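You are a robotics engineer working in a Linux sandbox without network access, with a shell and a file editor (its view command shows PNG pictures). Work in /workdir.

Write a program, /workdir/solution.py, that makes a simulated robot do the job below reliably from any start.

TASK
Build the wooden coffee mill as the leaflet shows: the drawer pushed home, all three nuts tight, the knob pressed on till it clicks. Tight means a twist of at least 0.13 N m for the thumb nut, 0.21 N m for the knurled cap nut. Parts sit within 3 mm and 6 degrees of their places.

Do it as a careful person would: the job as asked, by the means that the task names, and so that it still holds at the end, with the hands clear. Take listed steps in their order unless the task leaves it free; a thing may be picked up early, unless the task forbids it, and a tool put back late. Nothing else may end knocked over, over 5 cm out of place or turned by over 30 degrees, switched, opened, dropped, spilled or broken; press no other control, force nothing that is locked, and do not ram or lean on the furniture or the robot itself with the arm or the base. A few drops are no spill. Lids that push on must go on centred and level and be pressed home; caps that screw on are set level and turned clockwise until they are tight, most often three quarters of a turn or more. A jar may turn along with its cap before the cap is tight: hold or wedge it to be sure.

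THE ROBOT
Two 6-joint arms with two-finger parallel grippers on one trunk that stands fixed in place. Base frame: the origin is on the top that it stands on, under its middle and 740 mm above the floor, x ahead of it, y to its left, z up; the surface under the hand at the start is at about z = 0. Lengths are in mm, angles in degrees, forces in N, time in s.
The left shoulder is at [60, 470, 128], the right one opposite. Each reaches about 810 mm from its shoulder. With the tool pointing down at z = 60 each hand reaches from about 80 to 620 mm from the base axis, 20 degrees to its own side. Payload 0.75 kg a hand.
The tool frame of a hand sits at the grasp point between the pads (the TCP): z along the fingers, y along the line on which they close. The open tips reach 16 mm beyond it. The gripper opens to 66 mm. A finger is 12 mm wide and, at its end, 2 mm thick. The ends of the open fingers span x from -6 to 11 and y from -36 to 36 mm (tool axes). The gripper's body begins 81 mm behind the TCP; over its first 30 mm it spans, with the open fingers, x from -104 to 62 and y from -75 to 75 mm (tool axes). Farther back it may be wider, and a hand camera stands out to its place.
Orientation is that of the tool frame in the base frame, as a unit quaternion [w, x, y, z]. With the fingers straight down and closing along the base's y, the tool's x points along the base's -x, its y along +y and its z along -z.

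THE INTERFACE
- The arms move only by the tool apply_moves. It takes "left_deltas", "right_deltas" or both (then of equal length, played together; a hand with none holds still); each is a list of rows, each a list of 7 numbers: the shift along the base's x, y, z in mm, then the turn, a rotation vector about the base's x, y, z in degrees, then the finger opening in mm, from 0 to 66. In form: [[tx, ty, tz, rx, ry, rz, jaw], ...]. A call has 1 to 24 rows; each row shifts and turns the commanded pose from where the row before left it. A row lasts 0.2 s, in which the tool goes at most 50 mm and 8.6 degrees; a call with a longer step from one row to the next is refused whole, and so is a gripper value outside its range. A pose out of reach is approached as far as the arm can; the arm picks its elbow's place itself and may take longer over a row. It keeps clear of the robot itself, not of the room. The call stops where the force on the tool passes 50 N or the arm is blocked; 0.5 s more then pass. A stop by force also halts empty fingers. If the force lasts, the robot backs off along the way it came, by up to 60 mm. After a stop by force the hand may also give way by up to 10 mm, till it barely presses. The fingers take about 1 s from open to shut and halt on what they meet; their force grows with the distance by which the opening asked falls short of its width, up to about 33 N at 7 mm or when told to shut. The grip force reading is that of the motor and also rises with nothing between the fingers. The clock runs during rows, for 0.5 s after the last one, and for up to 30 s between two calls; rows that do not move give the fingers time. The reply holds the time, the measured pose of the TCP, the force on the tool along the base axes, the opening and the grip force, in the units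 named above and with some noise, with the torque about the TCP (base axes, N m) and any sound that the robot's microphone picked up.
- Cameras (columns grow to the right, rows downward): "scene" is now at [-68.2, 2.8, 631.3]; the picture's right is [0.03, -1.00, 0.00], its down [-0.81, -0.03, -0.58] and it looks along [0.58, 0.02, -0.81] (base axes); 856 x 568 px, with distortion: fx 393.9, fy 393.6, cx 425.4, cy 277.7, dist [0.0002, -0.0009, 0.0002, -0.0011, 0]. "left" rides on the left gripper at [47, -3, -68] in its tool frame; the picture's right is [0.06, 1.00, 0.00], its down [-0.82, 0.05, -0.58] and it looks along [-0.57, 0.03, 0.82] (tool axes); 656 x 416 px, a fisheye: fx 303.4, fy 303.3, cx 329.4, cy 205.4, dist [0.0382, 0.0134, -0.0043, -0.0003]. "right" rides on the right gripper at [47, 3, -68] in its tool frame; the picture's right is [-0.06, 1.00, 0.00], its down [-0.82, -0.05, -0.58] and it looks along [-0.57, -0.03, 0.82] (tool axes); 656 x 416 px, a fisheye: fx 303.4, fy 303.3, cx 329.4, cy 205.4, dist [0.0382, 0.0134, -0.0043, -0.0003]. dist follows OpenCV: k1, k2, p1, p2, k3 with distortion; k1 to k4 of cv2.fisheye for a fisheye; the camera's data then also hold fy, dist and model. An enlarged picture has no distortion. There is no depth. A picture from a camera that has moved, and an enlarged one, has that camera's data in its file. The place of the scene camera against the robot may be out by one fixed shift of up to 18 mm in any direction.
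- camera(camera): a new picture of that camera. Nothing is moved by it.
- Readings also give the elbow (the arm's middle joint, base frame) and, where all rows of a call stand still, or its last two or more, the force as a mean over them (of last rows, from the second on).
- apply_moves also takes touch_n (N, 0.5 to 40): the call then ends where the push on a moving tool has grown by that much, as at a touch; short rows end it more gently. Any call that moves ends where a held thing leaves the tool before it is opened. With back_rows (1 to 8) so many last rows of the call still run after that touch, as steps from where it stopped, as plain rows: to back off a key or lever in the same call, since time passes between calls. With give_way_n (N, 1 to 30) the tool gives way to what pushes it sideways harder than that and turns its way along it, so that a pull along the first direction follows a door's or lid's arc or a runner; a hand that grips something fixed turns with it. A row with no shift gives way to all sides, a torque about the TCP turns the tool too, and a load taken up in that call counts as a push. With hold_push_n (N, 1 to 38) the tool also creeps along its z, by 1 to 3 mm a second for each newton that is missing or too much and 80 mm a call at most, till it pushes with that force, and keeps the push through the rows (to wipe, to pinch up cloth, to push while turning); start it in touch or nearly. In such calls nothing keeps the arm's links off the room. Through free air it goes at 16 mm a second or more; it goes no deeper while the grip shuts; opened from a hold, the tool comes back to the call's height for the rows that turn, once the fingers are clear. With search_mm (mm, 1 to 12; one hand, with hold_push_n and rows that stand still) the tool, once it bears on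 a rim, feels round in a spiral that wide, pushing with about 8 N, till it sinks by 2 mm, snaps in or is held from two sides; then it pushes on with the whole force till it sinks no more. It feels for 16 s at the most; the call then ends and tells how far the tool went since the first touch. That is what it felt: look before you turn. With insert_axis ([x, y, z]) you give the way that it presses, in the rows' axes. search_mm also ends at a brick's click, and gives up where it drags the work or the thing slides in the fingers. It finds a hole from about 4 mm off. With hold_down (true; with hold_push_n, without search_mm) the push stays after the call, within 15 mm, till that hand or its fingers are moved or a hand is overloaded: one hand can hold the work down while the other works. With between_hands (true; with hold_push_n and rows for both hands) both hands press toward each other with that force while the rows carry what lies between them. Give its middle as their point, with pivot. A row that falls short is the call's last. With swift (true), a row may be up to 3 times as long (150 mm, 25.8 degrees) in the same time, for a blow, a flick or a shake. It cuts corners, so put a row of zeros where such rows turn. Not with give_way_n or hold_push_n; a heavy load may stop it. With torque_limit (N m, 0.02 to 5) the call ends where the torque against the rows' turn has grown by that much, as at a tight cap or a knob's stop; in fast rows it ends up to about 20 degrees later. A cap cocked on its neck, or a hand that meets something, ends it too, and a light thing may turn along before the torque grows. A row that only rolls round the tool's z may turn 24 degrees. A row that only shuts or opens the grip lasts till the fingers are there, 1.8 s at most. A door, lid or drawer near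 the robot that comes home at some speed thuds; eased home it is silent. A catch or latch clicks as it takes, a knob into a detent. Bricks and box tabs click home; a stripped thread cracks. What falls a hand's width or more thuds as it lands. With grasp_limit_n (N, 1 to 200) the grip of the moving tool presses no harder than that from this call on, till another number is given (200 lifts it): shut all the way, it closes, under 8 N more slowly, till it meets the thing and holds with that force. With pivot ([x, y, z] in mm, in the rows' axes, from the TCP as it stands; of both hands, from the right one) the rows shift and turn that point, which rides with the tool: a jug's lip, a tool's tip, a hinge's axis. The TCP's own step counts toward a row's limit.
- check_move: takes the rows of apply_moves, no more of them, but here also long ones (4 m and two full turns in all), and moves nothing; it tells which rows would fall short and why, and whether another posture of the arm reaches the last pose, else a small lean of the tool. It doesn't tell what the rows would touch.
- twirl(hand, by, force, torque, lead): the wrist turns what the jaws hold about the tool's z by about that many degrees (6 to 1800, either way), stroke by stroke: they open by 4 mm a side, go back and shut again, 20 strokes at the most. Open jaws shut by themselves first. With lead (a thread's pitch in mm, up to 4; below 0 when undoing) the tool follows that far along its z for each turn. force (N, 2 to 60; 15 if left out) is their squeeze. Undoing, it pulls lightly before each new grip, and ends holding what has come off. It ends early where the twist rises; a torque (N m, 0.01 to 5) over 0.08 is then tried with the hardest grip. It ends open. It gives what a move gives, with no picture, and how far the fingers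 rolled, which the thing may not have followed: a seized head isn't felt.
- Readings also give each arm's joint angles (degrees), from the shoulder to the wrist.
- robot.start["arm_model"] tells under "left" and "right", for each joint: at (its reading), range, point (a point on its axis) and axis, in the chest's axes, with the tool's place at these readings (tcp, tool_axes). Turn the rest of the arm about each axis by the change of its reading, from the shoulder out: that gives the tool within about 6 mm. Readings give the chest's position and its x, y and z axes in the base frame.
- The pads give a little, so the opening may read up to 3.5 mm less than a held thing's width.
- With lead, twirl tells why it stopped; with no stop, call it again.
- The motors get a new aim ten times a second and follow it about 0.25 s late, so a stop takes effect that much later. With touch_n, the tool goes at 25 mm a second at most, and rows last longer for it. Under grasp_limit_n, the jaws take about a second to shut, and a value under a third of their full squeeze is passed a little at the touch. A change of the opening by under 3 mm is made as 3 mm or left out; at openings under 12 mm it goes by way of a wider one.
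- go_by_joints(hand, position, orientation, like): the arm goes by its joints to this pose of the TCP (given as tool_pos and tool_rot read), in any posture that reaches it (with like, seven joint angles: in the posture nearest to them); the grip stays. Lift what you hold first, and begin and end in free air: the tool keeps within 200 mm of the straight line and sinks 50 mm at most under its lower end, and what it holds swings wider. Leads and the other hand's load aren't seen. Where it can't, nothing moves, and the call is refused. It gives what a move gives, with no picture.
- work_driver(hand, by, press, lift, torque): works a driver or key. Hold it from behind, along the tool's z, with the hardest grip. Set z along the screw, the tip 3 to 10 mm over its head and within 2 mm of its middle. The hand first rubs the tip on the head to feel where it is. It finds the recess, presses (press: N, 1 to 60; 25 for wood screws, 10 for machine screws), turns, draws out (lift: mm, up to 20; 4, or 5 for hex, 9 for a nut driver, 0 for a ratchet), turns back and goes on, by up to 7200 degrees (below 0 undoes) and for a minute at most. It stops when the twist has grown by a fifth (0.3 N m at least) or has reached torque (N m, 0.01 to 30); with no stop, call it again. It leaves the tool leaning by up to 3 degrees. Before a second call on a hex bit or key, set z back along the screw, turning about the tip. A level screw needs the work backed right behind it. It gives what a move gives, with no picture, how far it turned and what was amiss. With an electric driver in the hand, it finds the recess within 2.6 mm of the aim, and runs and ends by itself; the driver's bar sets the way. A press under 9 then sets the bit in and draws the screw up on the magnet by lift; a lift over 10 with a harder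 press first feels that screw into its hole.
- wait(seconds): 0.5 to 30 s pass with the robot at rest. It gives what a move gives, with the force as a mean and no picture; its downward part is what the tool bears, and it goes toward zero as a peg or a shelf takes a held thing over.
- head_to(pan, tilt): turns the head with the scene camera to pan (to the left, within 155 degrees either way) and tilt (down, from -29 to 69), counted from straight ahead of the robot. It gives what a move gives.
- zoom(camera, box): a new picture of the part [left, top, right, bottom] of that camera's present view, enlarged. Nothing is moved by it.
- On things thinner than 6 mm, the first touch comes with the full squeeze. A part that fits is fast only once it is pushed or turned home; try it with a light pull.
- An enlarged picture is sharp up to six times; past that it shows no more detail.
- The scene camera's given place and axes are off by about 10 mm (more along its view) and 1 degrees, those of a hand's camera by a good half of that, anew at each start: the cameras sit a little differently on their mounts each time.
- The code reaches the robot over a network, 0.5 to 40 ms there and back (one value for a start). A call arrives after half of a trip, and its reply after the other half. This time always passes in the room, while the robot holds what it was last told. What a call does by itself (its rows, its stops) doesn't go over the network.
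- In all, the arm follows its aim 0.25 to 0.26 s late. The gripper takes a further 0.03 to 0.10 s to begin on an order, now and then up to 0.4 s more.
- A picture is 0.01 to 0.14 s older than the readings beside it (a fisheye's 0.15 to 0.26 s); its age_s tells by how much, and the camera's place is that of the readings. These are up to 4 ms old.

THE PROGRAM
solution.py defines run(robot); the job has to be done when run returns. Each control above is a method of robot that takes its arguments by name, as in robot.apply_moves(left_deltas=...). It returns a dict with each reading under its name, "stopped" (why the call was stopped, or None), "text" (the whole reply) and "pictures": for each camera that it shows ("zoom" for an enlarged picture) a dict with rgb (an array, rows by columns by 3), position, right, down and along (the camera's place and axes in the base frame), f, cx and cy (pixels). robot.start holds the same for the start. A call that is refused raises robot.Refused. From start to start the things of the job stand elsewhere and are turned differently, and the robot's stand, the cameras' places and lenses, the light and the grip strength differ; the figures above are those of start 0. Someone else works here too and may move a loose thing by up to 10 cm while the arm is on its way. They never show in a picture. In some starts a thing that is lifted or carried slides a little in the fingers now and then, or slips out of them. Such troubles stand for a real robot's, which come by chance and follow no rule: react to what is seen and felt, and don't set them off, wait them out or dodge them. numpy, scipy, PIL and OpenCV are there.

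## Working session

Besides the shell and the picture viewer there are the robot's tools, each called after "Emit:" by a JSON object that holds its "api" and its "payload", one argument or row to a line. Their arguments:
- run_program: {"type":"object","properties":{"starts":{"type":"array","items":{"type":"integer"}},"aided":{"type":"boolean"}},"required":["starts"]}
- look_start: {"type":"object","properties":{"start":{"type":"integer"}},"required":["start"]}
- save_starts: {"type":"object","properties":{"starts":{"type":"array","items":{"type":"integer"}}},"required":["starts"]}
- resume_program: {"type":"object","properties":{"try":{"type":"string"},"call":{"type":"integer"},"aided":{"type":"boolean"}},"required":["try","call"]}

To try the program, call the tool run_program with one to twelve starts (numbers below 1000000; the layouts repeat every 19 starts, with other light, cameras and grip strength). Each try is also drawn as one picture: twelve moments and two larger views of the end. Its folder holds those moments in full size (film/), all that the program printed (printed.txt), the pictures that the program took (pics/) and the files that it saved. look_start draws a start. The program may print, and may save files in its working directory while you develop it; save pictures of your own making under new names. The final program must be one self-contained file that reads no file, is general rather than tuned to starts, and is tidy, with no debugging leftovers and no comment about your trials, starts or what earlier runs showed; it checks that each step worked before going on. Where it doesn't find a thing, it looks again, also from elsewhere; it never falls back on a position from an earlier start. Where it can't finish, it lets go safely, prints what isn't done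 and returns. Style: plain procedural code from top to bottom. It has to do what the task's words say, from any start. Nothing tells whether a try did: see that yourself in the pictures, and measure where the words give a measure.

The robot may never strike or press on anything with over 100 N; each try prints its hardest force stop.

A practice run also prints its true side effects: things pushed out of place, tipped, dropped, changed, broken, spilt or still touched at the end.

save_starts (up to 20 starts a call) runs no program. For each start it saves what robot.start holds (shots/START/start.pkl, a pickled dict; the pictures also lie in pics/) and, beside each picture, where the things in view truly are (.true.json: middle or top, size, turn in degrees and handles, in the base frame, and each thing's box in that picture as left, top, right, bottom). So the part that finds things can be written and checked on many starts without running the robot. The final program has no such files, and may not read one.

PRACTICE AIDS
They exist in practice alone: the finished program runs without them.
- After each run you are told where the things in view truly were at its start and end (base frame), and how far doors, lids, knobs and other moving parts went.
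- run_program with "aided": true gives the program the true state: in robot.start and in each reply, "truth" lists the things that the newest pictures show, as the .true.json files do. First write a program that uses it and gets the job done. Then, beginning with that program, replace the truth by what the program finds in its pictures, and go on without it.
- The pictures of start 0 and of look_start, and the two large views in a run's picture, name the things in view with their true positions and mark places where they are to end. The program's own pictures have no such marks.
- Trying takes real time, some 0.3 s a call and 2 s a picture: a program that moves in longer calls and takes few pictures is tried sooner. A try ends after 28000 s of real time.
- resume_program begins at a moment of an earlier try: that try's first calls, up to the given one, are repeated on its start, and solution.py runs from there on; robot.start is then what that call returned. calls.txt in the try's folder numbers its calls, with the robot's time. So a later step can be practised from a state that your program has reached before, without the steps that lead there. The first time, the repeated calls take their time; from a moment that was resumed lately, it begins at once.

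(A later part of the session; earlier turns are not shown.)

Emit:
{"api": "run_program", "payload": {
  "starts": [26,32,29,30,33,34,35,36,37,38,45,46],
  "aided": true
}}

```text
start 26: the program ran to its end; ended at 1467 s after 905 calls; force stops 0; side effects: none; picture: runs/036_start26/film.png
truly, at the start (base frame, mm): mill case middle [350.0, -44.0, 71.0], turned -98.0 degrees; burr shaft middle [391.0, 167.0, 49.0], turned -159.0 degrees; ring burr middle [432.0, 455.0, 3.0], turned 6.0 degrees; mill hopper middle [427.0, 353.0, 18.0], turned 29.0 degrees; bearing bridge middle [94.0, 228.0, -2.0], turned 80.0 degrees; nylon collar middle [242.0, 44.0, 0.0], turned -44.0 degrees; notched wheel middle [162.0, 77.0, -2.0], turned 102.0 degrees; mill crank middle [341.0, -186.0, 6.0], turned 12.0 degrees; mill drawer middle [158.0, -294.0, 13.0], turned 102.0 degrees; thumb nut middle [488.0, 238.0, 0.0], turned 30.0 degrees; thumb nut middle [610.0, 177.0, 0.0], turned -162.0 degrees; knurled cap nut middle [130.0, -22.0, 3.0], turned 128.0 degrees; crank knob middle [291.0, 166.0, 7.0], turned 106.0 degrees; shaft block middle [459.0, 145.0, 1.0], turned -94.0 degrees; leaflet middle [637.0, -112.0, 126.0], turned -104.0 degrees
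truly, at the end (base frame, mm): mill case middle [264.0, -56.0, 71.0], turned -70.0 degrees; burr shaft middle [264.0, -56.0, 130.0], turned 161.0 degrees; ring burr middle [264.0, -56.0, 91.0], turned -68.0 degrees; mill hopper middle [264.0, -56.0, 98.0], turned 157.0 degrees; bearing bridge middle [264.0, -56.0, 134.0], turned 110.0 degrees; notched wheel middle [264.0, -56.0, 157.0], turned 153.0 degrees; mill crank middle [303.0, -63.0, 175.0], turned -11.0 degrees; mill drawer middle [241.0, -64.0, 25.0], turned -70.0 degrees; thumb nut middle [247.0, -9.0, 146.0], turned 105.0 degrees; thumb nut middle [281.0, -103.0, 146.0], turned 135.0 degrees; knurled cap nut middle [264.0, -56.0, 185.0], turned 53.0 degrees; crank knob middle [343.0, -71.0, 190.0], turned -132.0 degrees; shaft block middle [459.0, 145.0, 1.0], turned -94.0 degrees
[70] survey off: ['leaflet 9'] case [-4.02  0.38 -0.56] 290 s
[905] END drawer [-0.3 -0.3 -0. ] yaw 0.0 tilt 0 @905
[905] real time 2582 {'head_to': (4, 5), 'go_by_joints': (41, 80), 'camera': (97, 102), 'apply_moves': (596, 1746), 'zoom': (167, 193)} began 14:46:08

start 32: the program ran to its end; ended at 1506 s after 975 calls; force stops 0; side effects: none; picture: runs/036_start32/film.png
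truly, at the start (base frame, mm): mill case middle [351.0, -136.0, 72.0], turned -98.0 degrees; burr shaft middle [157.0, -209.0, 49.0], turned -136.0 degrees; ring burr middle [479.0, -179.0, 3.0], turned 106.0 degrees; mill hopper middle [458.0, 65.0, 19.0], turned -11.0 degrees; bearing bridge middle [168.0, -1.0, -1.0], turned -20.0 degrees; nylon collar middle [364.0, -37.0, 0.0], turned 113.0 degrees; notched wheel middle [219.0, -76.0, -2.0], turned -93.0 degrees; mill crank middle [330.0, -311.0, 6.0], turned -166.0 degrees; mill drawer middle [253.0, -463.0, 14.0], turned 54.0 degrees; thumb nut middle [254.0, 112.0, 0.0], turned -112.0 degrees; thumb nut middle [267.0, 49.0, 0.0], turned 172.0 degrees; knurled cap nut middle [427.0, -359.0, 3.0], turned 146.0 degrees; crank knob middle [488.0, -98.0, 8.0], turned 33.0 degrees; shaft block middle [436.0, -17.0, 2.0], turned -96.0 degrees; leaflet middle [651.0, -95.0, 126.0], turned -101.0 degrees
truly, at the end (base frame, mm): mill case middle [307.0, -141.0, 72.0], turned -119.0 degrees; burr shaft middle [306.0, -141.0, 130.0], turned 166.0 degrees; ring burr middle [306.0, -141.0, 91.0], turned 63.0 degrees; mill hopper middle [307.0, -141.0, 99.0], turned 88.0 degrees; bearing bridge middle [306.0, -141.0, 134.0], turned 61.0 degrees; nylon collar middle [306.0, -141.0, 146.0], turned 23.0 degrees; notched wheel middle [306.0, -141.0, 157.0], turned -162.0 degrees; mill crank middle [327.0, -175.0, 175.0], turned -58.0 degrees; mill drawer middle [286.0, -129.0, 26.0], turned -119.0 degrees; thumb nut middle [331.0, -98.0, 146.0], turned -33.0 degrees; thumb nut middle [282.0, -185.0, 146.0], turned -137.0 degrees; knurled cap nut middle [306.0, -141.0, 185.0], turned -42.0 degrees; crank knob middle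 [348.0, -209.0, 191.0], turned 135.0 degrees
[80] survey off: ['leaflet 10', 'drawer 6'] case [-4.86  1.13 -0.36] 359 s
[975] END drawer [-0.3 -0.2  0. ] yaw 0.0 tilt 0 @975
[975] real time 2632 {'go_by_joints': (48, 92), 'apply_moves': (636, 1706), 'zoom': (181, 213), 'camera': (106, 107), 'head_to': (4, 4)} began 14:46:04

start 29: the program ran to its end; ended at 1396 s after 857 calls; force stops 0; side effects: none; picture: runs/036_start29/film.png
truly, at the start (base frame, mm): mill case middle [193.0, -47.0, 76.0], turned 76.0 degrees; burr shaft middle [232.0, 91.0, 54.0], turned 86.0 degrees; ring burr middle [426.0, -20.0, 7.0], turned -87.0 degrees; mill hopper middle [380.0, 266.0, 23.0], turned 154.0 degrees; bearing bridge middle [102.0, 219.0, 3.0], turned 105.0 degrees; nylon collar middle [344.0, -29.0, 4.0], turned -71.0 degrees; notched wheel middle [300.0, 104.0, 2.0], turned 150.0 degrees; mill crank middle [321.0, -252.0, 10.0], turned -165.0 degrees; mill drawer middle [171.0, -256.0, 18.0], turned -106.0 degrees; thumb nut middle [353.0, 23.0, 4.0], turned -173.0 degrees; thumb nut middle [215.0, 183.0, 4.0], turned -17.0 degrees; knurled cap nut middle [510.0, -290.0, 7.0], turned 146.0 degrees; crank knob middle [285.0, -335.0, 12.0], turned -141.0 degrees; shaft block middle [392.0, 105.0, 25.0], turned -88.0 degrees; leaflet middle [583.0, -27.0, 130.0], turned -84.0 degrees
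truly, at the end (base frame, mm): mill case middle [160.0, -30.0, 76.0], turned 63.0 degrees; burr shaft middle [160.0, -30.0, 134.0], turned 57.0 degrees; ring burr middle [160.0, -30.0, 95.0], turned -119.0 degrees; mill hopper middle [160.0, -30.0, 103.0], turned -104.0 degrees; bearing bridge middle [160.0, -30.0, 139.0], turned 63.0 degrees; nylon collar middle [160.0, -30.0, 150.0], turned -54.0 degrees; notched wheel middle [160.0, -30.0, 161.0], turned 150.0 degrees; mill crank middle [138.0, 3.0, 179.0], turned 124.0 degrees; mill drawer middle [181.0, -41.0, 30.0], turned 63.0 degrees; thumb nut middle [137.0, -74.0, 150.0], turned -34.0 degrees; thumb nut middle [183.0, 15.0, 150.0], turned 105.0 degrees; knurled cap nut middle [160.0, -30.0, 189.0], turned 58.0 degrees; crank knob middle [116.0, 37.0, 195.0], turned 109.0 degrees; shaft block middle [392.0, 105.0, 25.0], turned -88.0 degrees
[77] survey off: ['leaflet 7'] case [ 3.69 -1.01 -0.45] 334 s
[857] END drawer [-0.3  0.3 -0. ] yaw 0.0 tilt 0 @857
[857] real time 2559 {'zoom': (167, 204), 'head_to': (4, 4), 'go_by_joints': (39, 77), 'camera': (94, 98), 'apply_moves': (553, 1709)} began 14:45:51

start 30: the program ran to its end; ended at 1446 s after 905 calls; force stops 0; side effects: none; picture: runs/036_start30/film.png
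truly, at the start (base frame, mm): mill case middle [219.0, 46.0, 71.0], turned -120.0 degrees; burr shaft middle [262.0, -89.0, 57.0], turned 121.0 degrees; ring burr middle [527.0, 184.0, 2.0], turned 119.0 degrees; mill hopper middle [525.0, 317.0, 18.0], turned 161.0 degrees; bearing bridge middle [373.0, 200.0, -2.0], turned -41.0 degrees; nylon collar middle [226.0, -196.0, -1.0], turned 76.0 degrees; notched wheel middle [266.0, -99.0, -3.0], turned 58.0 degrees; mill crank middle [260.0, -310.0, 5.0], turned 92.0 degrees; mill drawer middle [34.0, -131.0, 13.0], turned -123.0 degrees; thumb nut middle [228.0, 416.0, -1.0], turned -21.0 degrees; thumb nut middle [432.0, 36.0, -1.0], turned -2.0 degrees; knurled cap nut middle [159.0, -109.0, 2.0], turned -169.0 degrees; crank knob middle [122.0, 114.0, 7.0], turned -75.0 degrees; shaft block middle [373.0, 112.0, 20.0], turned -120.0 degrees
truly, at the end (base frame, mm): mill case middle [186.0, 38.0, 71.0], turned -134.0 degrees; burr shaft middle [186.0, 37.0, 129.0], turned 158.0 degrees; ring burr middle [186.0, 38.0, 90.0], turned 45.0 degrees; mill hopper middle [186.0, 38.0, 98.0], turned 112.0 degrees; bearing bridge middle [186.0, 37.0, 134.0], turned -134.0 degrees; nylon collar middle [186.0, 37.0, 145.0], turned 82.0 degrees; notched wheel middle [186.0, 37.0, 156.0], turned 71.0 degrees; mill crank middle [198.0, -1.0, 174.0], turned -73.0 degrees; mill drawer middle [168.0, 55.0, 25.0], turned -135.0 degrees; thumb nut middle [151.0, 2.0, 145.0], turned 37.0 degrees; thumb nut middle [220.0, 74.0, 145.0], turned 149.0 degrees; knurled cap nut middle [186.0, 36.0, 184.0], turned -126.0 degrees; crank knob middle [210.0, -40.0, 189.0], turned 81.0 degrees; shaft block middle [373.0, 112.0, 20.0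], turned -120.0 degrees; leaflet middle [508.0, -117.0, 125.0], turned -121.0 degrees
[74] survey off: ['leaflet 13', 'hopper 7', 'crank 6', 'ring 7', 'shaft 9'] case [0.78 2.83 0.39] 317 s
[680] Trying again, as the left arm finds no way.
[905] END cap nut [ 1.4  1.4 -0.4] yaw 0.0 tilt 1 @905 knob [-0.6  2.1 -0.6] yaw 0.0 tilt 1 @905 drawer [ 0.3 -0.8  0. ] yaw -1.0 tilt 0 @905
[905] real time 2497 {'go_by_joints': (39, 71), 'head_to': (4, 5), 'apply_moves': (598, 1634), 'camera': (96, 108), 'zoom': (168, 194)} began 14:45:36

start 33: the program ran to its end; ended at 1609 s after 936 calls; force stops 0; side effects: none; picture: runs/036_start33/film.png
truly, at the start (base frame, mm): mill case middle [214.0, 66.0, 72.0], turned -75.0 degrees; burr shaft middle [98.0, -50.0, 49.0], turned 147.0 degrees; ring burr middle [118.0, 252.0, 3.0], turned -175.0 degrees; mill hopper middle [257.0, 430.0, 19.0], turned 29.0 degrees; bearing bridge middle [3.0, 295.0, -1.0], turned -108.0 degrees; nylon collar middle [194.0, -265.0, 0.0], turned -140.0 degrees; notched wheel middle [225.0, -68.0, -2.0], turned 125.0 degrees; mill crank middle [308.0, -78.0, 6.0], turned 123.0 degrees; mill drawer middle [70.0, -158.0, 14.0], turned -102.0 degrees; thumb nut middle [163.0, 184.0, 0.0], turned -161.0 degrees; thumb nut middle [210.0, 268.0, 0.0], turned 146.0 degrees; knurled cap nut middle [344.0, -230.0, 3.0], turned 150.0 degrees; crank knob middle [102.0, 168.0, 8.0], turned 176.0 degrees; shaft block middle [285.0, 201.0, 2.0], turned -79.0 degrees; leaflet middle [522.0, 135.0, 126.0], turned -73.0 degrees
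truly, at the end (base frame, mm): mill case middle [229.0, 64.0, 72.0], turned -8.0 degrees; burr shaft middle [229.0, 64.0, 130.0], turned 178.0 degrees; ring burr middle [229.0, 64.0, 91.0], turned -9.0 degrees; mill hopper middle [230.0, 64.0, 99.0], turned 1.0 degrees; bearing bridge middle [229.0, 64.0, 135.0], turned -9.0 degrees; notched wheel middle [229.0, 64.0, 157.0], turned -104.0 degrees; mill crank middle [205.0, 96.0, 175.0], turned 127.0 degrees; mill drawer middle [225.0, 41.0, 26.0], turned -8.0 degrees; thumb nut middle [279.0, 57.0, 146.0], turned 105.0 degrees; thumb nut middle [180.0, 72.0, 146.0], turned -125.0 degrees; knurled cap nut middle [229.0, 64.0, 185.0], turned -5.0 degrees; crank knob middle [140.0, 136.0, 8.0], turned 28.0 degrees; shaft block middle [285.0, 201.0, 2.0], turned -79.0 degrees; leaflet middle [522.0, 135.0, 126.0], turned -73.0 degrees
[69] survey off: ['case 6', 'leaflet 15', 'drawer 7', 'hopper 7', 'bridge 6', 'wheel 6', 'collar 7', 'thumb nut 1 6', 'thumb nut 2 7', 'ring 6', 'shaft 7', 'block 6', 'cap nut 8'] case [-5.61 -2.75 -0.57] 291 s
[858] Trying again, as the knob is not where it was.
[871] Trying again, as no grip brings the knob into the mill.
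[879] Trying again, as no grip brings the knob into the mill.
[887] Trying again, as no grip brings the knob into the mill.
[895] Trying again, as no grip brings the knob into the mill.
[903] Trying again, as no grip brings the knob into the mill.
[911] Trying again, as no grip brings the knob into the mill.
[919] Trying again, as no grip brings the knob into the mill.
[927] Trying again, as no grip brings the knob into the mill.
[935] Stopped: no grip brings the knob into the mill. Not done: knob
[936] END crank [-48.2  -6.2   0. ] yaw 75.0 tilt 0 @936 knob [-138.2  -10.4 -182.6] yaw 0.0 tilt 82 @936 drawer [-0.8  0.7 -0. ] yaw 0.0 tilt 0 @936
[936] real time 2639 {'zoom': (163, 187), 'apply_moves': (613, 1659), 'camera': (116, 120), 'go_by_joints': (39, 72), 'head_to': (5, 6)} began 14:46:02

start 34: the program ran to its end; ended at 1656 s after 1037 calls; force stops 0; side effects: none; picture: runs/036_start34/film.png
truly, at the start (base frame, mm): mill case middle [234.0, -46.0, 78.0], turned -93.0 degrees; burr shaft middle [302.0, -158.0, 55.0], turned 27.0 degrees; ring burr middle [77.0, -91.0, 9.0], turned 90.0 degrees; mill hopper middle [74.0, 251.0, 25.0], turned -30.0 degrees; bearing bridge middle [239.0, 129.0, 5.0], turned 86.0 degrees; nylon collar middle [78.0, -161.0, 6.0], turned -110.0 degrees; notched wheel middle [242.0, -216.0, 4.0], turned 0.0 degrees; mill crank middle [362.0, -224.0, 12.0], turned -108.0 degrees; mill drawer middle [218.0, -424.0, 20.0], turned 36.0 degrees; thumb nut middle [189.0, 84.0, 6.0], turned -65.0 degrees; thumb nut middle [395.0, 368.0, 6.0], turned -85.0 degrees; knurled cap nut middle [396.0, -11.0, 9.0], turned -1.0 degrees; crank knob middle [138.0, -190.0, 14.0], turned -149.0 degrees; shaft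 block middle [376.0, 87.0, 8.0], turned -91.0 degrees; leaflet middle [560.0, -111.0, 132.0], turned -78.0 degrees
truly, at the end (base frame, mm): mill case middle [208.0, -48.0, 78.0], turned -60.0 degrees; burr shaft middle [208.0, -48.0, 136.0], turned 53.0 degrees; ring burr middle [207.0, -48.0, 97.0], turned 121.0 degrees; mill hopper middle [208.0, -49.0, 105.0], turned -116.0 degrees; bearing bridge middle [207.0, -49.0, 141.0], turned 119.0 degrees; nylon collar middle [207.0, -49.0, 152.0], turned -122.0 degrees; notched wheel middle [207.0, -49.0, 163.0], turned 50.0 degrees; mill crank middle [247.0, -49.0, 181.0], turned -1.0 degrees; mill drawer middle [186.0, -59.0, 32.0], turned -60.0 degrees; thumb nut middle [232.0, -92.0, 152.0], turned 90.0 degrees; thumb nut middle [183.0, -5.0, 152.0], turned -16.0 degrees; knurled cap nut middle [208.0, -48.0, 191.0], turned 102.0 degrees; crank knob middle [287.0, -50.0, 197.0], turned 15.0 degrees; shaft block middle [376.0, 87.0, 8.0], turned -91.0 degrees
[88] survey off: ['leaflet 6'] case [ 1.91  3.4  -0.44] 428 s
[1037] END knob [ 1.2 -1.9  0.4] yaw 0.0 tilt 0 @1037 drawer [-1.5 -0.6  0. ] yaw 0.0 tilt 0 @1037
[1037] real time 2869 {'head_to': (4, 5), 'zoom': (193, 225), 'apply_moves': (682, 1875), 'camera': (108, 112), 'go_by_joints': (50, 93)} began 14:45:49

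start 35: the program ran to its end; ended at 1520 s after 941 calls; force stops 0; side effects: none; picture: runs/036_start35/film.png
truly, at the start (base frame, mm): mill case middle [355.0, 43.0, 69.0], turned 166.0 degrees; burr shaft middle [202.0, 132.0, 47.0], turned 45.0 degrees; ring burr middle [224.0, 380.0, 1.0], turned 76.0 degrees; mill hopper middle [339.0, 373.0, 16.0], turned 13.0 degrees; bearing bridge middle [123.0, 278.0, -4.0], turned 164.0 degrees; nylon collar middle [312.0, -103.0, -2.0], turned -41.0 degrees; notched wheel middle [317.0, -211.0, -4.0], turned 7.0 degrees; mill crank middle [394.0, -115.0, 4.0], turned 86.0 degrees; mill drawer middle [530.0, -255.0, 11.0], turned -4.0 degrees; thumb nut middle [250.0, 170.0, -2.0], turned 70.0 degrees; thumb nut middle [483.0, 349.0, -2.0], turned -139.0 degrees; knurled cap nut middle [247.0, -59.0, 1.0], turned -133.0 degrees; crank knob middle [249.0, -164.0, 5.0], turned -136.0 degrees; shaft block middle [395.0, 181.0, -1.0], turned -85.0 degrees; leaflet middle [608.0, 91.0, 124.0], turned -73.0 degrees
truly, at the end (base frame, mm): mill case middle [161.0, -31.0, 69.0], turned 92.0 degrees; burr shaft middle [160.0, -31.0, 128.0], turned 23.0 degrees; ring burr middle [161.0, -31.0, 89.0], turned 92.0 degrees; mill hopper middle [160.0, -31.0, 96.0], turned 82.0 degrees; bearing bridge middle [160.0, -31.0, 132.0], turned 92.0 degrees; nylon collar middle [160.0, -31.0, 144.0], turned -11.0 degrees; notched wheel middle [160.0, -31.0, 155.0], turned 100.0 degrees; mill crank middle [124.0, -12.0, 172.0], turned 152.0 degrees; mill drawer middle [185.0, -30.0, 23.0], turned 92.0 degrees; thumb nut middle [163.0, -81.0, 144.0], turned 171.0 degrees; thumb nut middle [159.0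, 18.0, 144.0], turned 161.0 degrees; knurled cap nut middle [159.0, -30.0, 183.0], turned -115.0 degrees; crank knob middle [89.0, 7.0, 187.0], turned 165.0 degrees; shaft block middle [395.0, 181.0, -1.0], turned -85.0 degrees
[68] survey off: ['drawer 11', 'crank 6', 'wheel 8', 'knob 8'] case [3.79 1.76 0.55] 269 s
[941] END crank [0.3 1.8 0. ] yaw 0.0 tilt 1 @941 cap nut [1.1 2.  0.6] yaw 0.0 tilt 1 @941 drawer [ 0.2 -0.  -0. ] yaw 0.0 tilt 0 @941
[941] real time 2556 {'apply_moves': (628, 1723), 'zoom': (169, 192), 'go_by_joints': (42, 80), 'head_to': (4, 5), 'camera': (98, 104)} began 14:45:37

start 36: the program ran to its end; ended at 1371 s after 873 calls; force stops 0; side effects: none; picture: runs/036_start36/film.png
truly, at the start (base frame, mm): mill case middle [345.0, -25.0, 76.0], turned 62.0 degrees; burr shaft middle [172.0, 90.0, 54.0], turned 42.0 degrees; ring burr middle [278.0, 339.0, 8.0], turned 73.0 degrees; mill hopper middle [401.0, 260.0, 23.0], turned -106.0 degrees; bearing bridge middle [216.0, 202.0, 3.0], turned -14.0 degrees; nylon collar middle [470.0, -267.0, 5.0], turned -15.0 degrees; notched wheel middle [209.0, -154.0, 3.0], turned 166.0 degrees; mill crank middle [166.0, -30.0, 11.0], turned 94.0 degrees; mill drawer middle [232.0, -324.0, 18.0], turned 54.0 degrees; thumb nut middle [343.0, 168.0, 5.0], turned 81.0 degrees; thumb nut middle [564.0, 325.0, 5.0], turned 154.0 degrees; knurled cap nut middle [447.0, -166.0, 8.0], turned -48.0 degrees; crank knob middle [390.0, -170.0, 12.0], turned 95.0 degrees; shaft block middle [426.0, 153.0, 6.0], turned 90.0 degrees; leaflet middle [632.0, -92.0, 131.0], turned -85.0 degrees
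truly, at the end (base frame, mm): mill case middle [160.0, -47.0, 76.0], turned 85.0 degrees; burr shaft middle [160.0, -48.0, 135.0], turned 16.0 degrees; ring burr middle [160.0, -48.0, 96.0], turned 84.0 degrees; mill hopper middle [160.0, -48.0, 103.0], turned -54.0 degrees; bearing bridge middle [160.0, -47.0, 139.0], turned -94.0 degrees; nylon collar middle [160.0, -47.0, 151.0], turned 32.0 degrees; notched wheel middle [160.0, -47.0, 162.0], turned -27.0 degrees; mill crank middle [128.0, -25.0, 180.0], turned 145.0 degrees; mill drawer middle [184.0, -49.0, 30.0], turned 86.0 degrees; thumb nut middle [164.0, 2.0, 151.0], turned -109.0 degrees; thumb nut middle [156.0, -97.0, 151.0], turned -175.0 degrees; knurled cap nut middle [160.0, -48.0, 190.0], turned 68.0 degrees; crank knob middle [95.0, -2.0, 195.0], turned 45.0 degrees; shaft block middle [426.0, 153.0, 6.0], turned 90.0 degrees
[86] survey off: ['leaflet 9'] case [ 0.95  0.33 -0.13] 381 s
[873] END drawer [ 0.1 -0.1 -0. ] yaw 1.0 tilt 0 @873
[873] real time 2473 {'apply_moves': (562, 1632), 'zoom': (171, 199), 'go_by_joints': (42, 74), 'camera': (94, 94), 'head_to': (4, 4)} began 14:45:51

start 37: the program ran to its end; ended at 1652 s after 1000 calls; force stops 0; side effects: none; picture: runs/036_start37/film.png
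truly, at the start (base frame, mm): mill case middle [300.0, 10.0, 77.0], turned -99.0 degrees; burr shaft middle [138.0, 284.0, 55.0], turned -136.0 degrees; ring burr middle [169.0, 377.0, 9.0], turned -34.0 degrees; mill hopper middle [282.0, 393.0, 24.0], turned 45.0 degrees; bearing bridge middle [127.0, 70.0, 4.0], turned -105.0 degrees; nylon collar middle [174.0, -123.0, 6.0], turned 81.0 degrees; notched wheel middle [472.0, 59.0, 4.0], turned -128.0 degrees; mill crank middle [456.0, -141.0, 12.0], turned 131.0 degrees; mill drawer middle [212.0, -268.0, 19.0], turned 60.0 degrees; thumb nut middle [470.0, 153.0, 6.0], turned -166.0 degrees; thumb nut middle [354.0, 503.0, 6.0], turned 130.0 degrees; knurled cap nut middle [314.0, -209.0, 9.0], turned -176.0 degrees; crank knob middle [363.0, -302.0, 13.0], turned 160.0 degrees; shaft block middle [410.0, 241.0, 26.0], turned -82.0 degrees; leaflet middle [622.0, 235.0, 132.0], turned -92.0 degrees
truly, at the end (base frame, mm): mill case middle [277.0, 120.0, 77.0], turned -26.0 degrees; burr shaft middle [277.0, 120.0, 136.0], turned -148.0 degrees; mill hopper middle [276.0, 120.0, 104.0], turned 113.0 degrees; bearing bridge middle [276.0, 120.0, 140.0], turned -26.0 degrees; nylon collar middle [276.0, 120.0, 152.0], turned 83.0 degrees; notched wheel middle [276.0, 120.0, 163.0], turned -136.0 degrees; mill crank middle [309.0, 142.0, 181.0], turned 35.0 degrees; mill drawer middle [267.0, 98.0, 31.0], turned -26.0 degrees; thumb nut middle [322.0, 98.0, 152.0], turned -163.0 degrees; knurled cap nut middle [277.0, 120.0, 191.0], turned -28.0 degrees; crank knob middle [342.0, 166.0, 196.0], turned -11.0 degrees; leaflet middle [622.0, 235.0, 132.0], turned -92.0 degrees
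[192] survey off: ['case 7', 'drawer 8', 'hopper 6', 'bridge 6', 'wheel 7', 'thumb nut 1 7', 'thumb nut 2 7', 'ring 9', 'shaft 6'] case [ 6.17 -2.31 -0.33] 869 s
[1000] END knob [-1.7  0.5  0.4] yaw 0.0 tilt 0 @1000 drawer [ 0.7 -0.2  0. ] yaw 0.0 tilt 0 @1000
[1000] real time 2988 {'head_to': (8, 10), 'camera': (115, 123), 'apply_moves': (596, 1749), 'zoom': (241, 325), 'go_by_joints': (40, 86)} began 14:45:36

start 38: the program ran to its end; ended at 1549 s after 967 calls; force stops 0; side effects: none; picture: runs/036_start38/film.png
truly, at the start (base frame, mm): mill case middle [362.0, -84.0, 78.0], turned 114.0 degrees; burr shaft middle [281.0, 112.0, 56.0], turned 138.0 degrees; ring burr middle [194.0, 269.0, 9.0], turned 91.0 degrees; mill hopper middle [511.0, 220.0, 25.0], turned -118.0 degrees; bearing bridge middle [380.0, 194.0, 5.0], turned 107.0 degrees; nylon collar middle [343.0, -358.0, 6.0], turned -111.0 degrees; notched wheel middle [197.0, 53.0, 4.0], turned 173.0 degrees; mill crank middle [176.0, -228.0, 12.0], turned 77.0 degrees; mill drawer middle [504.0, -402.0, 20.0], turned -108.0 degrees; thumb nut middle [388.0, 295.0, 6.0], turned 55.0 degrees; thumb nut middle [515.0, -85.0, 6.0], turned -132.0 degrees; knurled cap nut middle [487.0, -142.0, 9.0], turned 137.0 degrees; crank knob middle [273.0, 50.0, 14.0], turned 156.0 degrees; shaft block middle [452.0, 60.0, 8.0], turned -92.0 degrees; leaflet middle [660.0, -91.0, 132.0], turned -93.0 degrees
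truly, at the end (base frame, mm): mill case middle [153.0, -53.0, 78.0], turned 86.0 degrees; burr shaft middle [153.0, -53.0, 136.0], turned 137.0 degrees; ring burr middle [153.0, -53.0, 97.0], turned 85.0 degrees; mill hopper middle [153.0, -53.0, 105.0], turned 102.0 degrees; bearing bridge middle [153.0, -53.0, 141.0], turned 87.0 degrees; nylon collar middle [153.0, -53.0, 152.0], turned -43.0 degrees; notched wheel middle [153.0, -53.0, 163.0], turned 136.0 degrees; mill crank middle [119.0, -31.0, 181.0], turned 146.0 degrees; mill drawer middle [177.0, -54.0, 32.0], turned 86.0 degrees; thumb nut middle [149.0, -103.0, 152.0], turned 89.0 degrees; thumb nut middle [156.0, -3.0, 152.0], turned 127.0 degrees; knurled cap nut middle [152.0, -52.0, 191.0], turned -104.0 degrees; crank knob middle [85.0, -8.0, 196.0], turned -5.0 degrees
[89] survey off: ['leaflet 11', 'drawer 9', 'hopper 8', 'collar 7', 'thumb nut 1 6', 'thumb nut 2 7'] case [-1.5  -4.65 -0.8 ] 348 s
[114] Trying again, as the drawer is not where it was.
[966] END knob [ 0.1  1.7 -0.6] yaw 0.0 tilt 1 @966 drawer [ 0.7 -0.  -0. ] yaw 0.0 tilt 0 @966
[966] real time 2706 {'head_to': (13, 22), 'camera': (109, 111), 'go_by_joints': (45, 80), 'zoom': (180, 207), 'apply_moves': (619, 1797)} began 14:45:54

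start 45: the program ran to its end; ended at 1527 s after 951 calls; force stops 0; side effects: none; picture: runs/036_start45/film.png
truly, at the start (base frame, mm): mill case middle [350.0, -44.0, 71.0], turned -98.0 degrees; burr shaft middle [391.0, 167.0, 49.0], turned -159.0 degrees; ring burr middle [432.0, 455.0, 3.0], turned 6.0 degrees; mill hopper middle [427.0, 353.0, 18.0], turned 29.0 degrees; bearing bridge middle [94.0, 228.0, -2.0], turned 80.0 degrees; nylon collar middle [242.0, 44.0, 0.0], turned -44.0 degrees; notched wheel middle [162.0, 77.0, -2.0], turned 102.0 degrees; mill crank middle [341.0, -186.0, 6.0], turned 12.0 degrees; mill drawer middle [158.0, -294.0, 13.0], turned 102.0 degrees; thumb nut middle [488.0, 238.0, 0.0], turned 30.0 degrees; thumb nut middle [610.0, 177.0, 0.0], turned -162.0 degrees; knurled cap nut middle [130.0, -22.0, 3.0], turned 128.0 degrees; crank knob middle [291.0, 166.0, 7.0], turned 106.0 degrees; leaflet middle [637.0, -112.0, 126.0], turned -104.0 degrees; shaft block middle [459.0, 145.0, 1.0], turned -94.0 degrees
truly, at the end (base frame, mm): mill case middle [263.0, -58.0, 71.0], turned -70.0 degrees; burr shaft middle [263.0, -58.0, 130.0], turned 161.0 degrees; ring burr middle [263.0, -58.0, 91.0], turned -70.0 degrees; mill hopper middle [264.0, -58.0, 98.0], turned 148.0 degrees; bearing bridge middle [263.0, -58.0, 134.0], turned 109.0 degrees; notched wheel middle [263.0, -58.0, 157.0], turned 153.0 degrees; mill crank middle [302.0, -65.0, 175.0], turned -11.0 degrees; mill drawer middle [241.0, -65.0, 25.0], turned -70.0 degrees; thumb nut middle [247.0, -10.0, 146.0], turned 59.0 degrees; thumb nut middle [280.0, -105.0, 146.0], turned 77.0 degrees; knurled cap nut middle [263.0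, -58.0, 185.0], turned 62.0 degrees; crank knob middle [342.0, -72.0, 190.0], turned -131.0 degrees; shaft block middle [459.0, 145.0, 1.0], turned -94.0 degrees
[68] survey off: ['leaflet 12', 'block 6'] case [-4.77  0.83 -0.57] 288 s
[189] Trying again, as the ring is not where it was.
[951] END thumb nut- [-0.6  1.4  1. ] yaw 0.0 tilt 0 @951 drawer [-0.9  0.9 -0. ] yaw 0.0 tilt 0 @951
[951] real time 2661 {'zoom': (172, 195), 'apply_moves': (632, 1784), 'go_by_joints': (41, 81), 'camera': (101, 109), 'head_to': (5, 5)} began 14:46:06

start 46: the program ran to its end; ended at 1679 s after 1037 calls; force stops 0; side effects: none; picture: runs/036_start46/film.png
truly, at the start (base frame, mm): mill case middle [10.0, 131.0, 75.0], turned 93.0 degrees; burr shaft middle [-101.0, 74.0, 53.0], turned -11.0 degrees; ring burr middle [-127.0, 152.0, 7.0], turned -3.0 degrees; mill hopper middle [146.0, -295.0, 22.0], turned -1.0 degrees; bearing bridge middle [36.0, -80.0, 2.0], turned -5.0 degrees; nylon collar middle [226.0, 407.0, 4.0], turned 117.0 degrees; notched wheel middle [104.0, 28.0, 2.0], turned -3.0 degrees; mill crank middle [-63.0, 314.0, 10.0], turned 165.0 degrees; mill drawer middle [180.0, 284.0, 17.0], turned 71.0 degrees; thumb nut middle [229.0, 45.0, 4.0], turned 56.0 degrees; thumb nut middle [185.0, -141.0, 4.0], turned 76.0 degrees; knurled cap nut middle [-168.0, 245.0, 7.0], turned 144.0 degrees; crank knob middle [124.0, 180.0, 11.0], turned 35.0 degrees
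truly, at the end (base frame, mm): mill case middle [91.0, 161.0, 75.0], turned 87.0 degrees; burr shaft middle [91.0, 162.0, 134.0], turned 84.0 degrees; ring burr middle [91.0, 161.0, 95.0], turned -93.0 degrees; mill hopper middle [91.0, 161.0, 102.0], turned -108.0 degrees; bearing bridge middle [91.0, 162.0, 138.0], turned -93.0 degrees; nylon collar middle [91.0, 162.0, 150.0], turned 54.0 degrees; notched wheel middle [91.0, 162.0, 161.0], turned -6.0 degrees; mill crank middle [58.0, 183.0, 178.0], turned 147.0 degrees; mill drawer middle [115.0, 159.0, 29.0], turned 87.0 degrees; thumb nut middle [89.0, 111.0, 150.0], turned 162.0 degrees; thumb nut middle [94.0, 211.0, 150.0], turned -172.0 degrees; knurled cap nut middle [91.0, 162.0, 189.0], turned -33.0 degrees; crank knob middle [24.0, 205.0, 194.0], turned 116.0 degrees
[124] survey off: ['leaflet 15'] case [-1.83  0.45  0.66] 538 s
[237] Trying again, as the left arm finds no way.
[570] Trying again, as the thumb nut 2 slipped from the fingers.
[1037] END drawer [-0.7 -0.1 -0. ] yaw 0.0 tilt 0 @1037
[1037] real time 2891 {'zoom': (203, 234), 'go_by_joints': (46, 77), 'head_to': (10, 15), 'camera': (113, 112), 'apply_moves': (665, 1886)} began 14:45:36
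```

```bash
cd /workdir && rm -rf runs/03[45]*/pics; python3 lg.py 36_33 845 880 | cut -c1-170; sed -n '/^def effort/,$p' src/h_plan.py; cat cp.py
```

```text
[845] move left 5 cmd [1.2 -.1 -10.1] got [-.2 -.7 -9.3] at [222 60 208] F [6 -13.8 4.1] gap 34.7
[846] move left 4 cmd [1.5 .4 -5.5] got [.9 1 -3.7] at [223 61 205] F [4.2 -12.7 3.6] gap 34.7
[847] move left 3 cmd [-1.7 -1.6 -4.7] got [0 -1.1 -4.3] at [223 60 200] F [3.7 -9.6 4.7] gap 34.7
[847] off [.4 -.5 -2.1 -.2 -.3 -0]
[848] move left 3 cmd [0 0 0] got [-.3 .3 0] at [223 61 200] F [3.3 -10 4.6] gap 23.0 {'grasp_limit_n': 15}
[850] roll -156 q [-69 27 64 2.2 87 -78] at [224 61 200] F [3.7, -7.8, 2.1] T [0.19, 0.12, -0.05] 23.0 14.6
[851] move left 3 cmd [0 0 0] got [-.7 -.7 -.2] at [223 61 200] F [4.6 -9.6 4] gap 33.9 {'grasp_limit_n': 200}
[852] move left 6 cmd [.7 -1.9 32] got [-.6 .3 35] at [222 61 235] F [-4 9.7 -5] gap 33.9
[853] move left 13 cmd [-13.3 33 85] got [-11.2 27 78] at [211 88 313] F [.9 -2.1 -4.5] gap 33.9
[854] move left 3 cmd [0 0 0] got [-.2 .7 1.4] at [211 88 314] F [-.3 -.4 -6.4] gap 65.9
[855] fit mix share 0.38 moved [-0 .2 -.7 -0 .1 -.2] 0.8s
[855] crank 0.33154855479133477 126.97749142753578 135.87586876947879
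[855] relay knob 10.457273719749995 4.875244295078524 ['left'] [42 168 12.2] 82.98981818760596
[857] move left 26 cmd [-117 66 -239] got [-116 78 -231] at [95 166 83] F [-1 8 -.2] gap 44.1
[858] fit knob share 0.00 moved [-7.6 -20 0 -0 -0 .4] 0.4s
[858] PRINT Trying again, as the knob is not where it was.
[858] CHECKPOINT failed resume at 857 1397.8
[859] move left 21 cmd [197 -33 134] got [194 -41 135] at [289 125 218] F [-7.4 7.6 -4.9] gap 44.1
[860] move left 3 cmd [0 0 0] got [0 0 0] at [289 125 218] F [-6.6 6.6 -3.8] gap 65.9
[861] fit mix share 0.34 moved [1.2 -.8 .2 .2 -.1 -.1] 2.4s
[861] fit mix share 0.34 moved [1.2 -.8 .2 .2 -.1 -.1] 3.5s
[862] move left 9 cmd [-81 -33 105] got [-78 -36 95] at [211 89 313] F [0 .2 -6.1] gap 65.9
[863] fit mix share 0.38 moved [-1.2 .6 -1.2 .1 .1 .2] 0.7s
[863] crank 0.3907339635881067 126.78957709019387 135.5618766899323
[864] move left 9 cmd [-174 98 -175] got [-171 106 -167] at [40 195 146] F [-2.5 -8.6 1.6] gap 65.9
[865] fit knob share 0.01 moved [15.1 -3.6 -.1 0 0 -9.1] 0.4s
[866] move left 14 cmd [284 287 86] got [281 274 84] at [320 469 230] F [1.6 -.9 -5.2] gap 65.9
[869] fit knob share 0.41 moved [-25 6.7 -2.9 .5 -.2 127] 1.3s
[869] FIT_AT scene knob [130 142] 0.41 [124 149 9.3] 83
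[870] move left 14 cmd [-110 -390 78] got [-110 -380 81] at [210 90 311] F [-4.1 10.5 -8.9] gap 65.9
[871] fit mix share 0.39 moved [.2 -.4 .3 -0 .1 -0] 0.7s
[871] crank 0.3979003637730974 126.85446738646536 135.68614227996665
[871] relay knob inf inf [] [] []
[871] PRINT Trying again, as no grip brings the knob into the mill.
[871] CHECKPOINT failed resume at 870 1425.8
[872] move left 9 cmd [80 39 -99] got [81 36 -93] at [290 125 218] F [.8 -.7 4.7] gap 65.9
[873] fit mix share 0.34 moved [1.1 -.6 -.2 .2 -.1 -.1] 2.3s
[873] fit mix share 0.34 moved [1.1 -.6 -.2 .2 -.1 -.1] 2.9s
[874] move left 9 cmd [-81 -35 109] got [-79 -38 97] at [211 88 315] F [3 -6.8 .1] gap 65.9
[875] fit mix share 0.38 moved [.1 .5 -.5 0 .1 .4] 0.7s
[875] crank 0.37552957832126166 126.98579868065704 135.51123739221887
[876] move left 10 cmd [-100 120 -187] got [-101 127 -176] at [110 215 139] F [.2 -.3 5.1] gap 65.9
[877] fit knob share 0.44 moved [-.5 -1.4 3 -.6 -.4 -1.6] 0.3s
[878] move left 11 cmd [102 -123 177] got [101 -127 172] at [211 88 311] F [-3.4 8.9 -6.4] gap 65.9
[879] fit mix share 0.36 moved [-.8 .4 0 .1 .1 -.2] 0.7s
[879] crank 0.3851925489368139 126.99640025538235 135.70871977812052
[879] relay knob inf inf [] [] []
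[879] PRINT Trying again, as no grip brings the knob into the mill.
[879] CHECKPOINT failed resume at 878 1447.7
[880] move left 9 cmd [78 39 -99] got [80 36 -93] at [291 124 218] F [.7 -.6 3.5] gap 65.9
def effort(hand, ways, opening, strangers, familiars, nearest):
    """The cost of each way, which is a row of tool poses: its strain, and how near it comes to things.

    The fingers are meant to come close to the familiars, but not nearer than the nearest.
    """
    cost = strain(hand, ways).max(1)
    good = np.flatnonzero(np.isfinite(cost))
    if len(good):
        poses = ways[good].reshape(-1, 4, 4)
        _, first, again = np.unique(np.round(poses.reshape(-1, 16), 1) + 0.0, True, True, axis=0)
        poses = poses[first]
        room = np.minimum.reduce([clearance(hand_solids(opening), poses, strangers + ROBOT, 16.0),
                                  (clearance(pair(FINGERS, opening), poses, familiars, 5.0) - nearest + 1) * 4,
                                  clearance(PALM, poses, familiars, 16.0), clearance(PALM, poses, ROBOT, 32.0) - 16,
                                  forearm_room(hand, poses, strangers + familiars + ROBOT, 16.0)])
        room = room[again.ravel()].reshape(len(good), -1).min(1)
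        cost[good] += np.where(room > 4, (np.maximum(16 - room, 0) / 5) ** 2, np.inf)
    return cost


def mill_effort(hand, ways, opening, *but):
    """The cost of each way to a place at the mill or on the table."""
    mill = [name for name in things if name == 'case' or 'seat' in things[name]]
    rest = [name for name in things if name not in mill]
    return effort(hand, ways, opening, solids_around(*mill, *but), solids_around(*rest, *but) + TABLE, 1.0)


def poor_sight(hand, poses, point):
    """The cost of having this point far from the middle of the camera's view."""
    seen = unit(carry(inv(poses @ state['mount'][hand]), [point])[:, 0])
    return beyond(np.degrees(np.arccos(seen[:, 2])), 35, 60)


def pick_costs(hand, name, at, suits):
    """For each grip, the cost of taking the thing from this place. Grips that have been tried in vain cost more."""
    tools, widths, costs = map(np.array, zip(*GRIPS[things[name]['kind']]))
    costs[[not suits(tool) for tool in tools]] = np.inf
    tools = at @ tools
    ways = np.stack([tools @ pose(-back * Z) for back in np.linspace(0, HOVER, 4)], 1)
    costs[(np.abs(tools[:, 2, 1]) > LEVEL) | (tools[:, 2, 2] > -0.6)] = np.inf
    for tried in state['tried'].get((hand, name), []):
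        costs += 3 * np.exp(-4 * ((tools - tried)[:, :3, :3] ** 2).sum((1, 2)))
    for width in set(widths):
        which = (widths == width) & np.isfinite(costs)
        costs[which] += effort(hand, ways[which], wide_for(width), solids_around(name),
                               placed(shape_of(name), at) + TABLE, -1.0)
    return costs


def turned_ways(name, at):
    return np.array([at @ flat(0, 0, 0, turn) for turn in range(0, 360, PERIOD.get(things[name]['kind'], 15))])


def best_grip(name, at, goals, backs, suits=lambda grip: True, watched=None):
    """The cheapest way to bring a thing from a place to one of the goals: its cost, hand, grip, width and goal.

    backs are the steps from the goal through which it comes in; the camera is to see the watched point from the last.
    """
    kind = things[name]['kind']
    tools, widths, _ = map(np.array, zip(*GRIPS[kind]))
    plans = [(np.inf,)]
    for hand in HANDS:
        costs = pick_costs(hand, name, at, suits)
        for width in set(widths):
            which = np.flatnonzero((widths == width) & np.isfinite(costs))
            ways = np.array(backs) @ (goals[None] @ tools[which, None]).reshape(-1, 1, 4, 4)
            total = np.where(np.abs(ways[:, 0, 2, 1]) > LEVEL, np.inf, 0)
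            total[total == 0] = mill_effort(hand, ways[total == 0], loose_for(width), name)
            if watched is not None:
                total += poor_sight(hand, ways[:, -1], watched)
            total = total.reshape(len(which), len(goals)) + costs[which, None]
            if len(which):
                i, j = np.unravel_index(total.argmin(), total.shape)
                plans.append((total[i, j], hand, tools[which[i]], width, goals[j]))
    return min(plans, key=lambda plan: plan[0])
exec(open('/workdir/dev.py').read())
import copy
def say(*a): print(*a)
def checkpoint(*a): pass
def at_cp(run,n):
    d=pickle.load(open(rundir(run)+f'/cp{n}.pkl','rb')); things.clear(); state.clear(); things.update(d['things']); state.update(d['state'])
    state['reading']=[c[3] for c in logof(run)['calls'] if c[0]<=n and 'left_tool_pos' in c[3]][-1]
def plot(extra=(),out='m.png'):
    im=np.full((900,1300,3),255,np.uint8); P=lambda p:(int(650-p[1]),int(700-p[0]))
    cv2.polylines(im,[np.array([P(p) for p in state['table'][:,0]])],True,(0,200,0))
    for c,S in [((0,0,0),solids_around()+ROBOT)]+[((255,0,0),e) for e in extra]:
        for p in all_dots(S): cv2.circle(im,P(p),0,c)
    for n in things:
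        if 'at' in things[n]: cv2.putText(im,n,P(place_of(n)[:3,3]+[0,-20,0]),0,.5,(0,0,255))
    Image.fromarray(im).resize((975,675),Image.LANCZOS).save(out)
```

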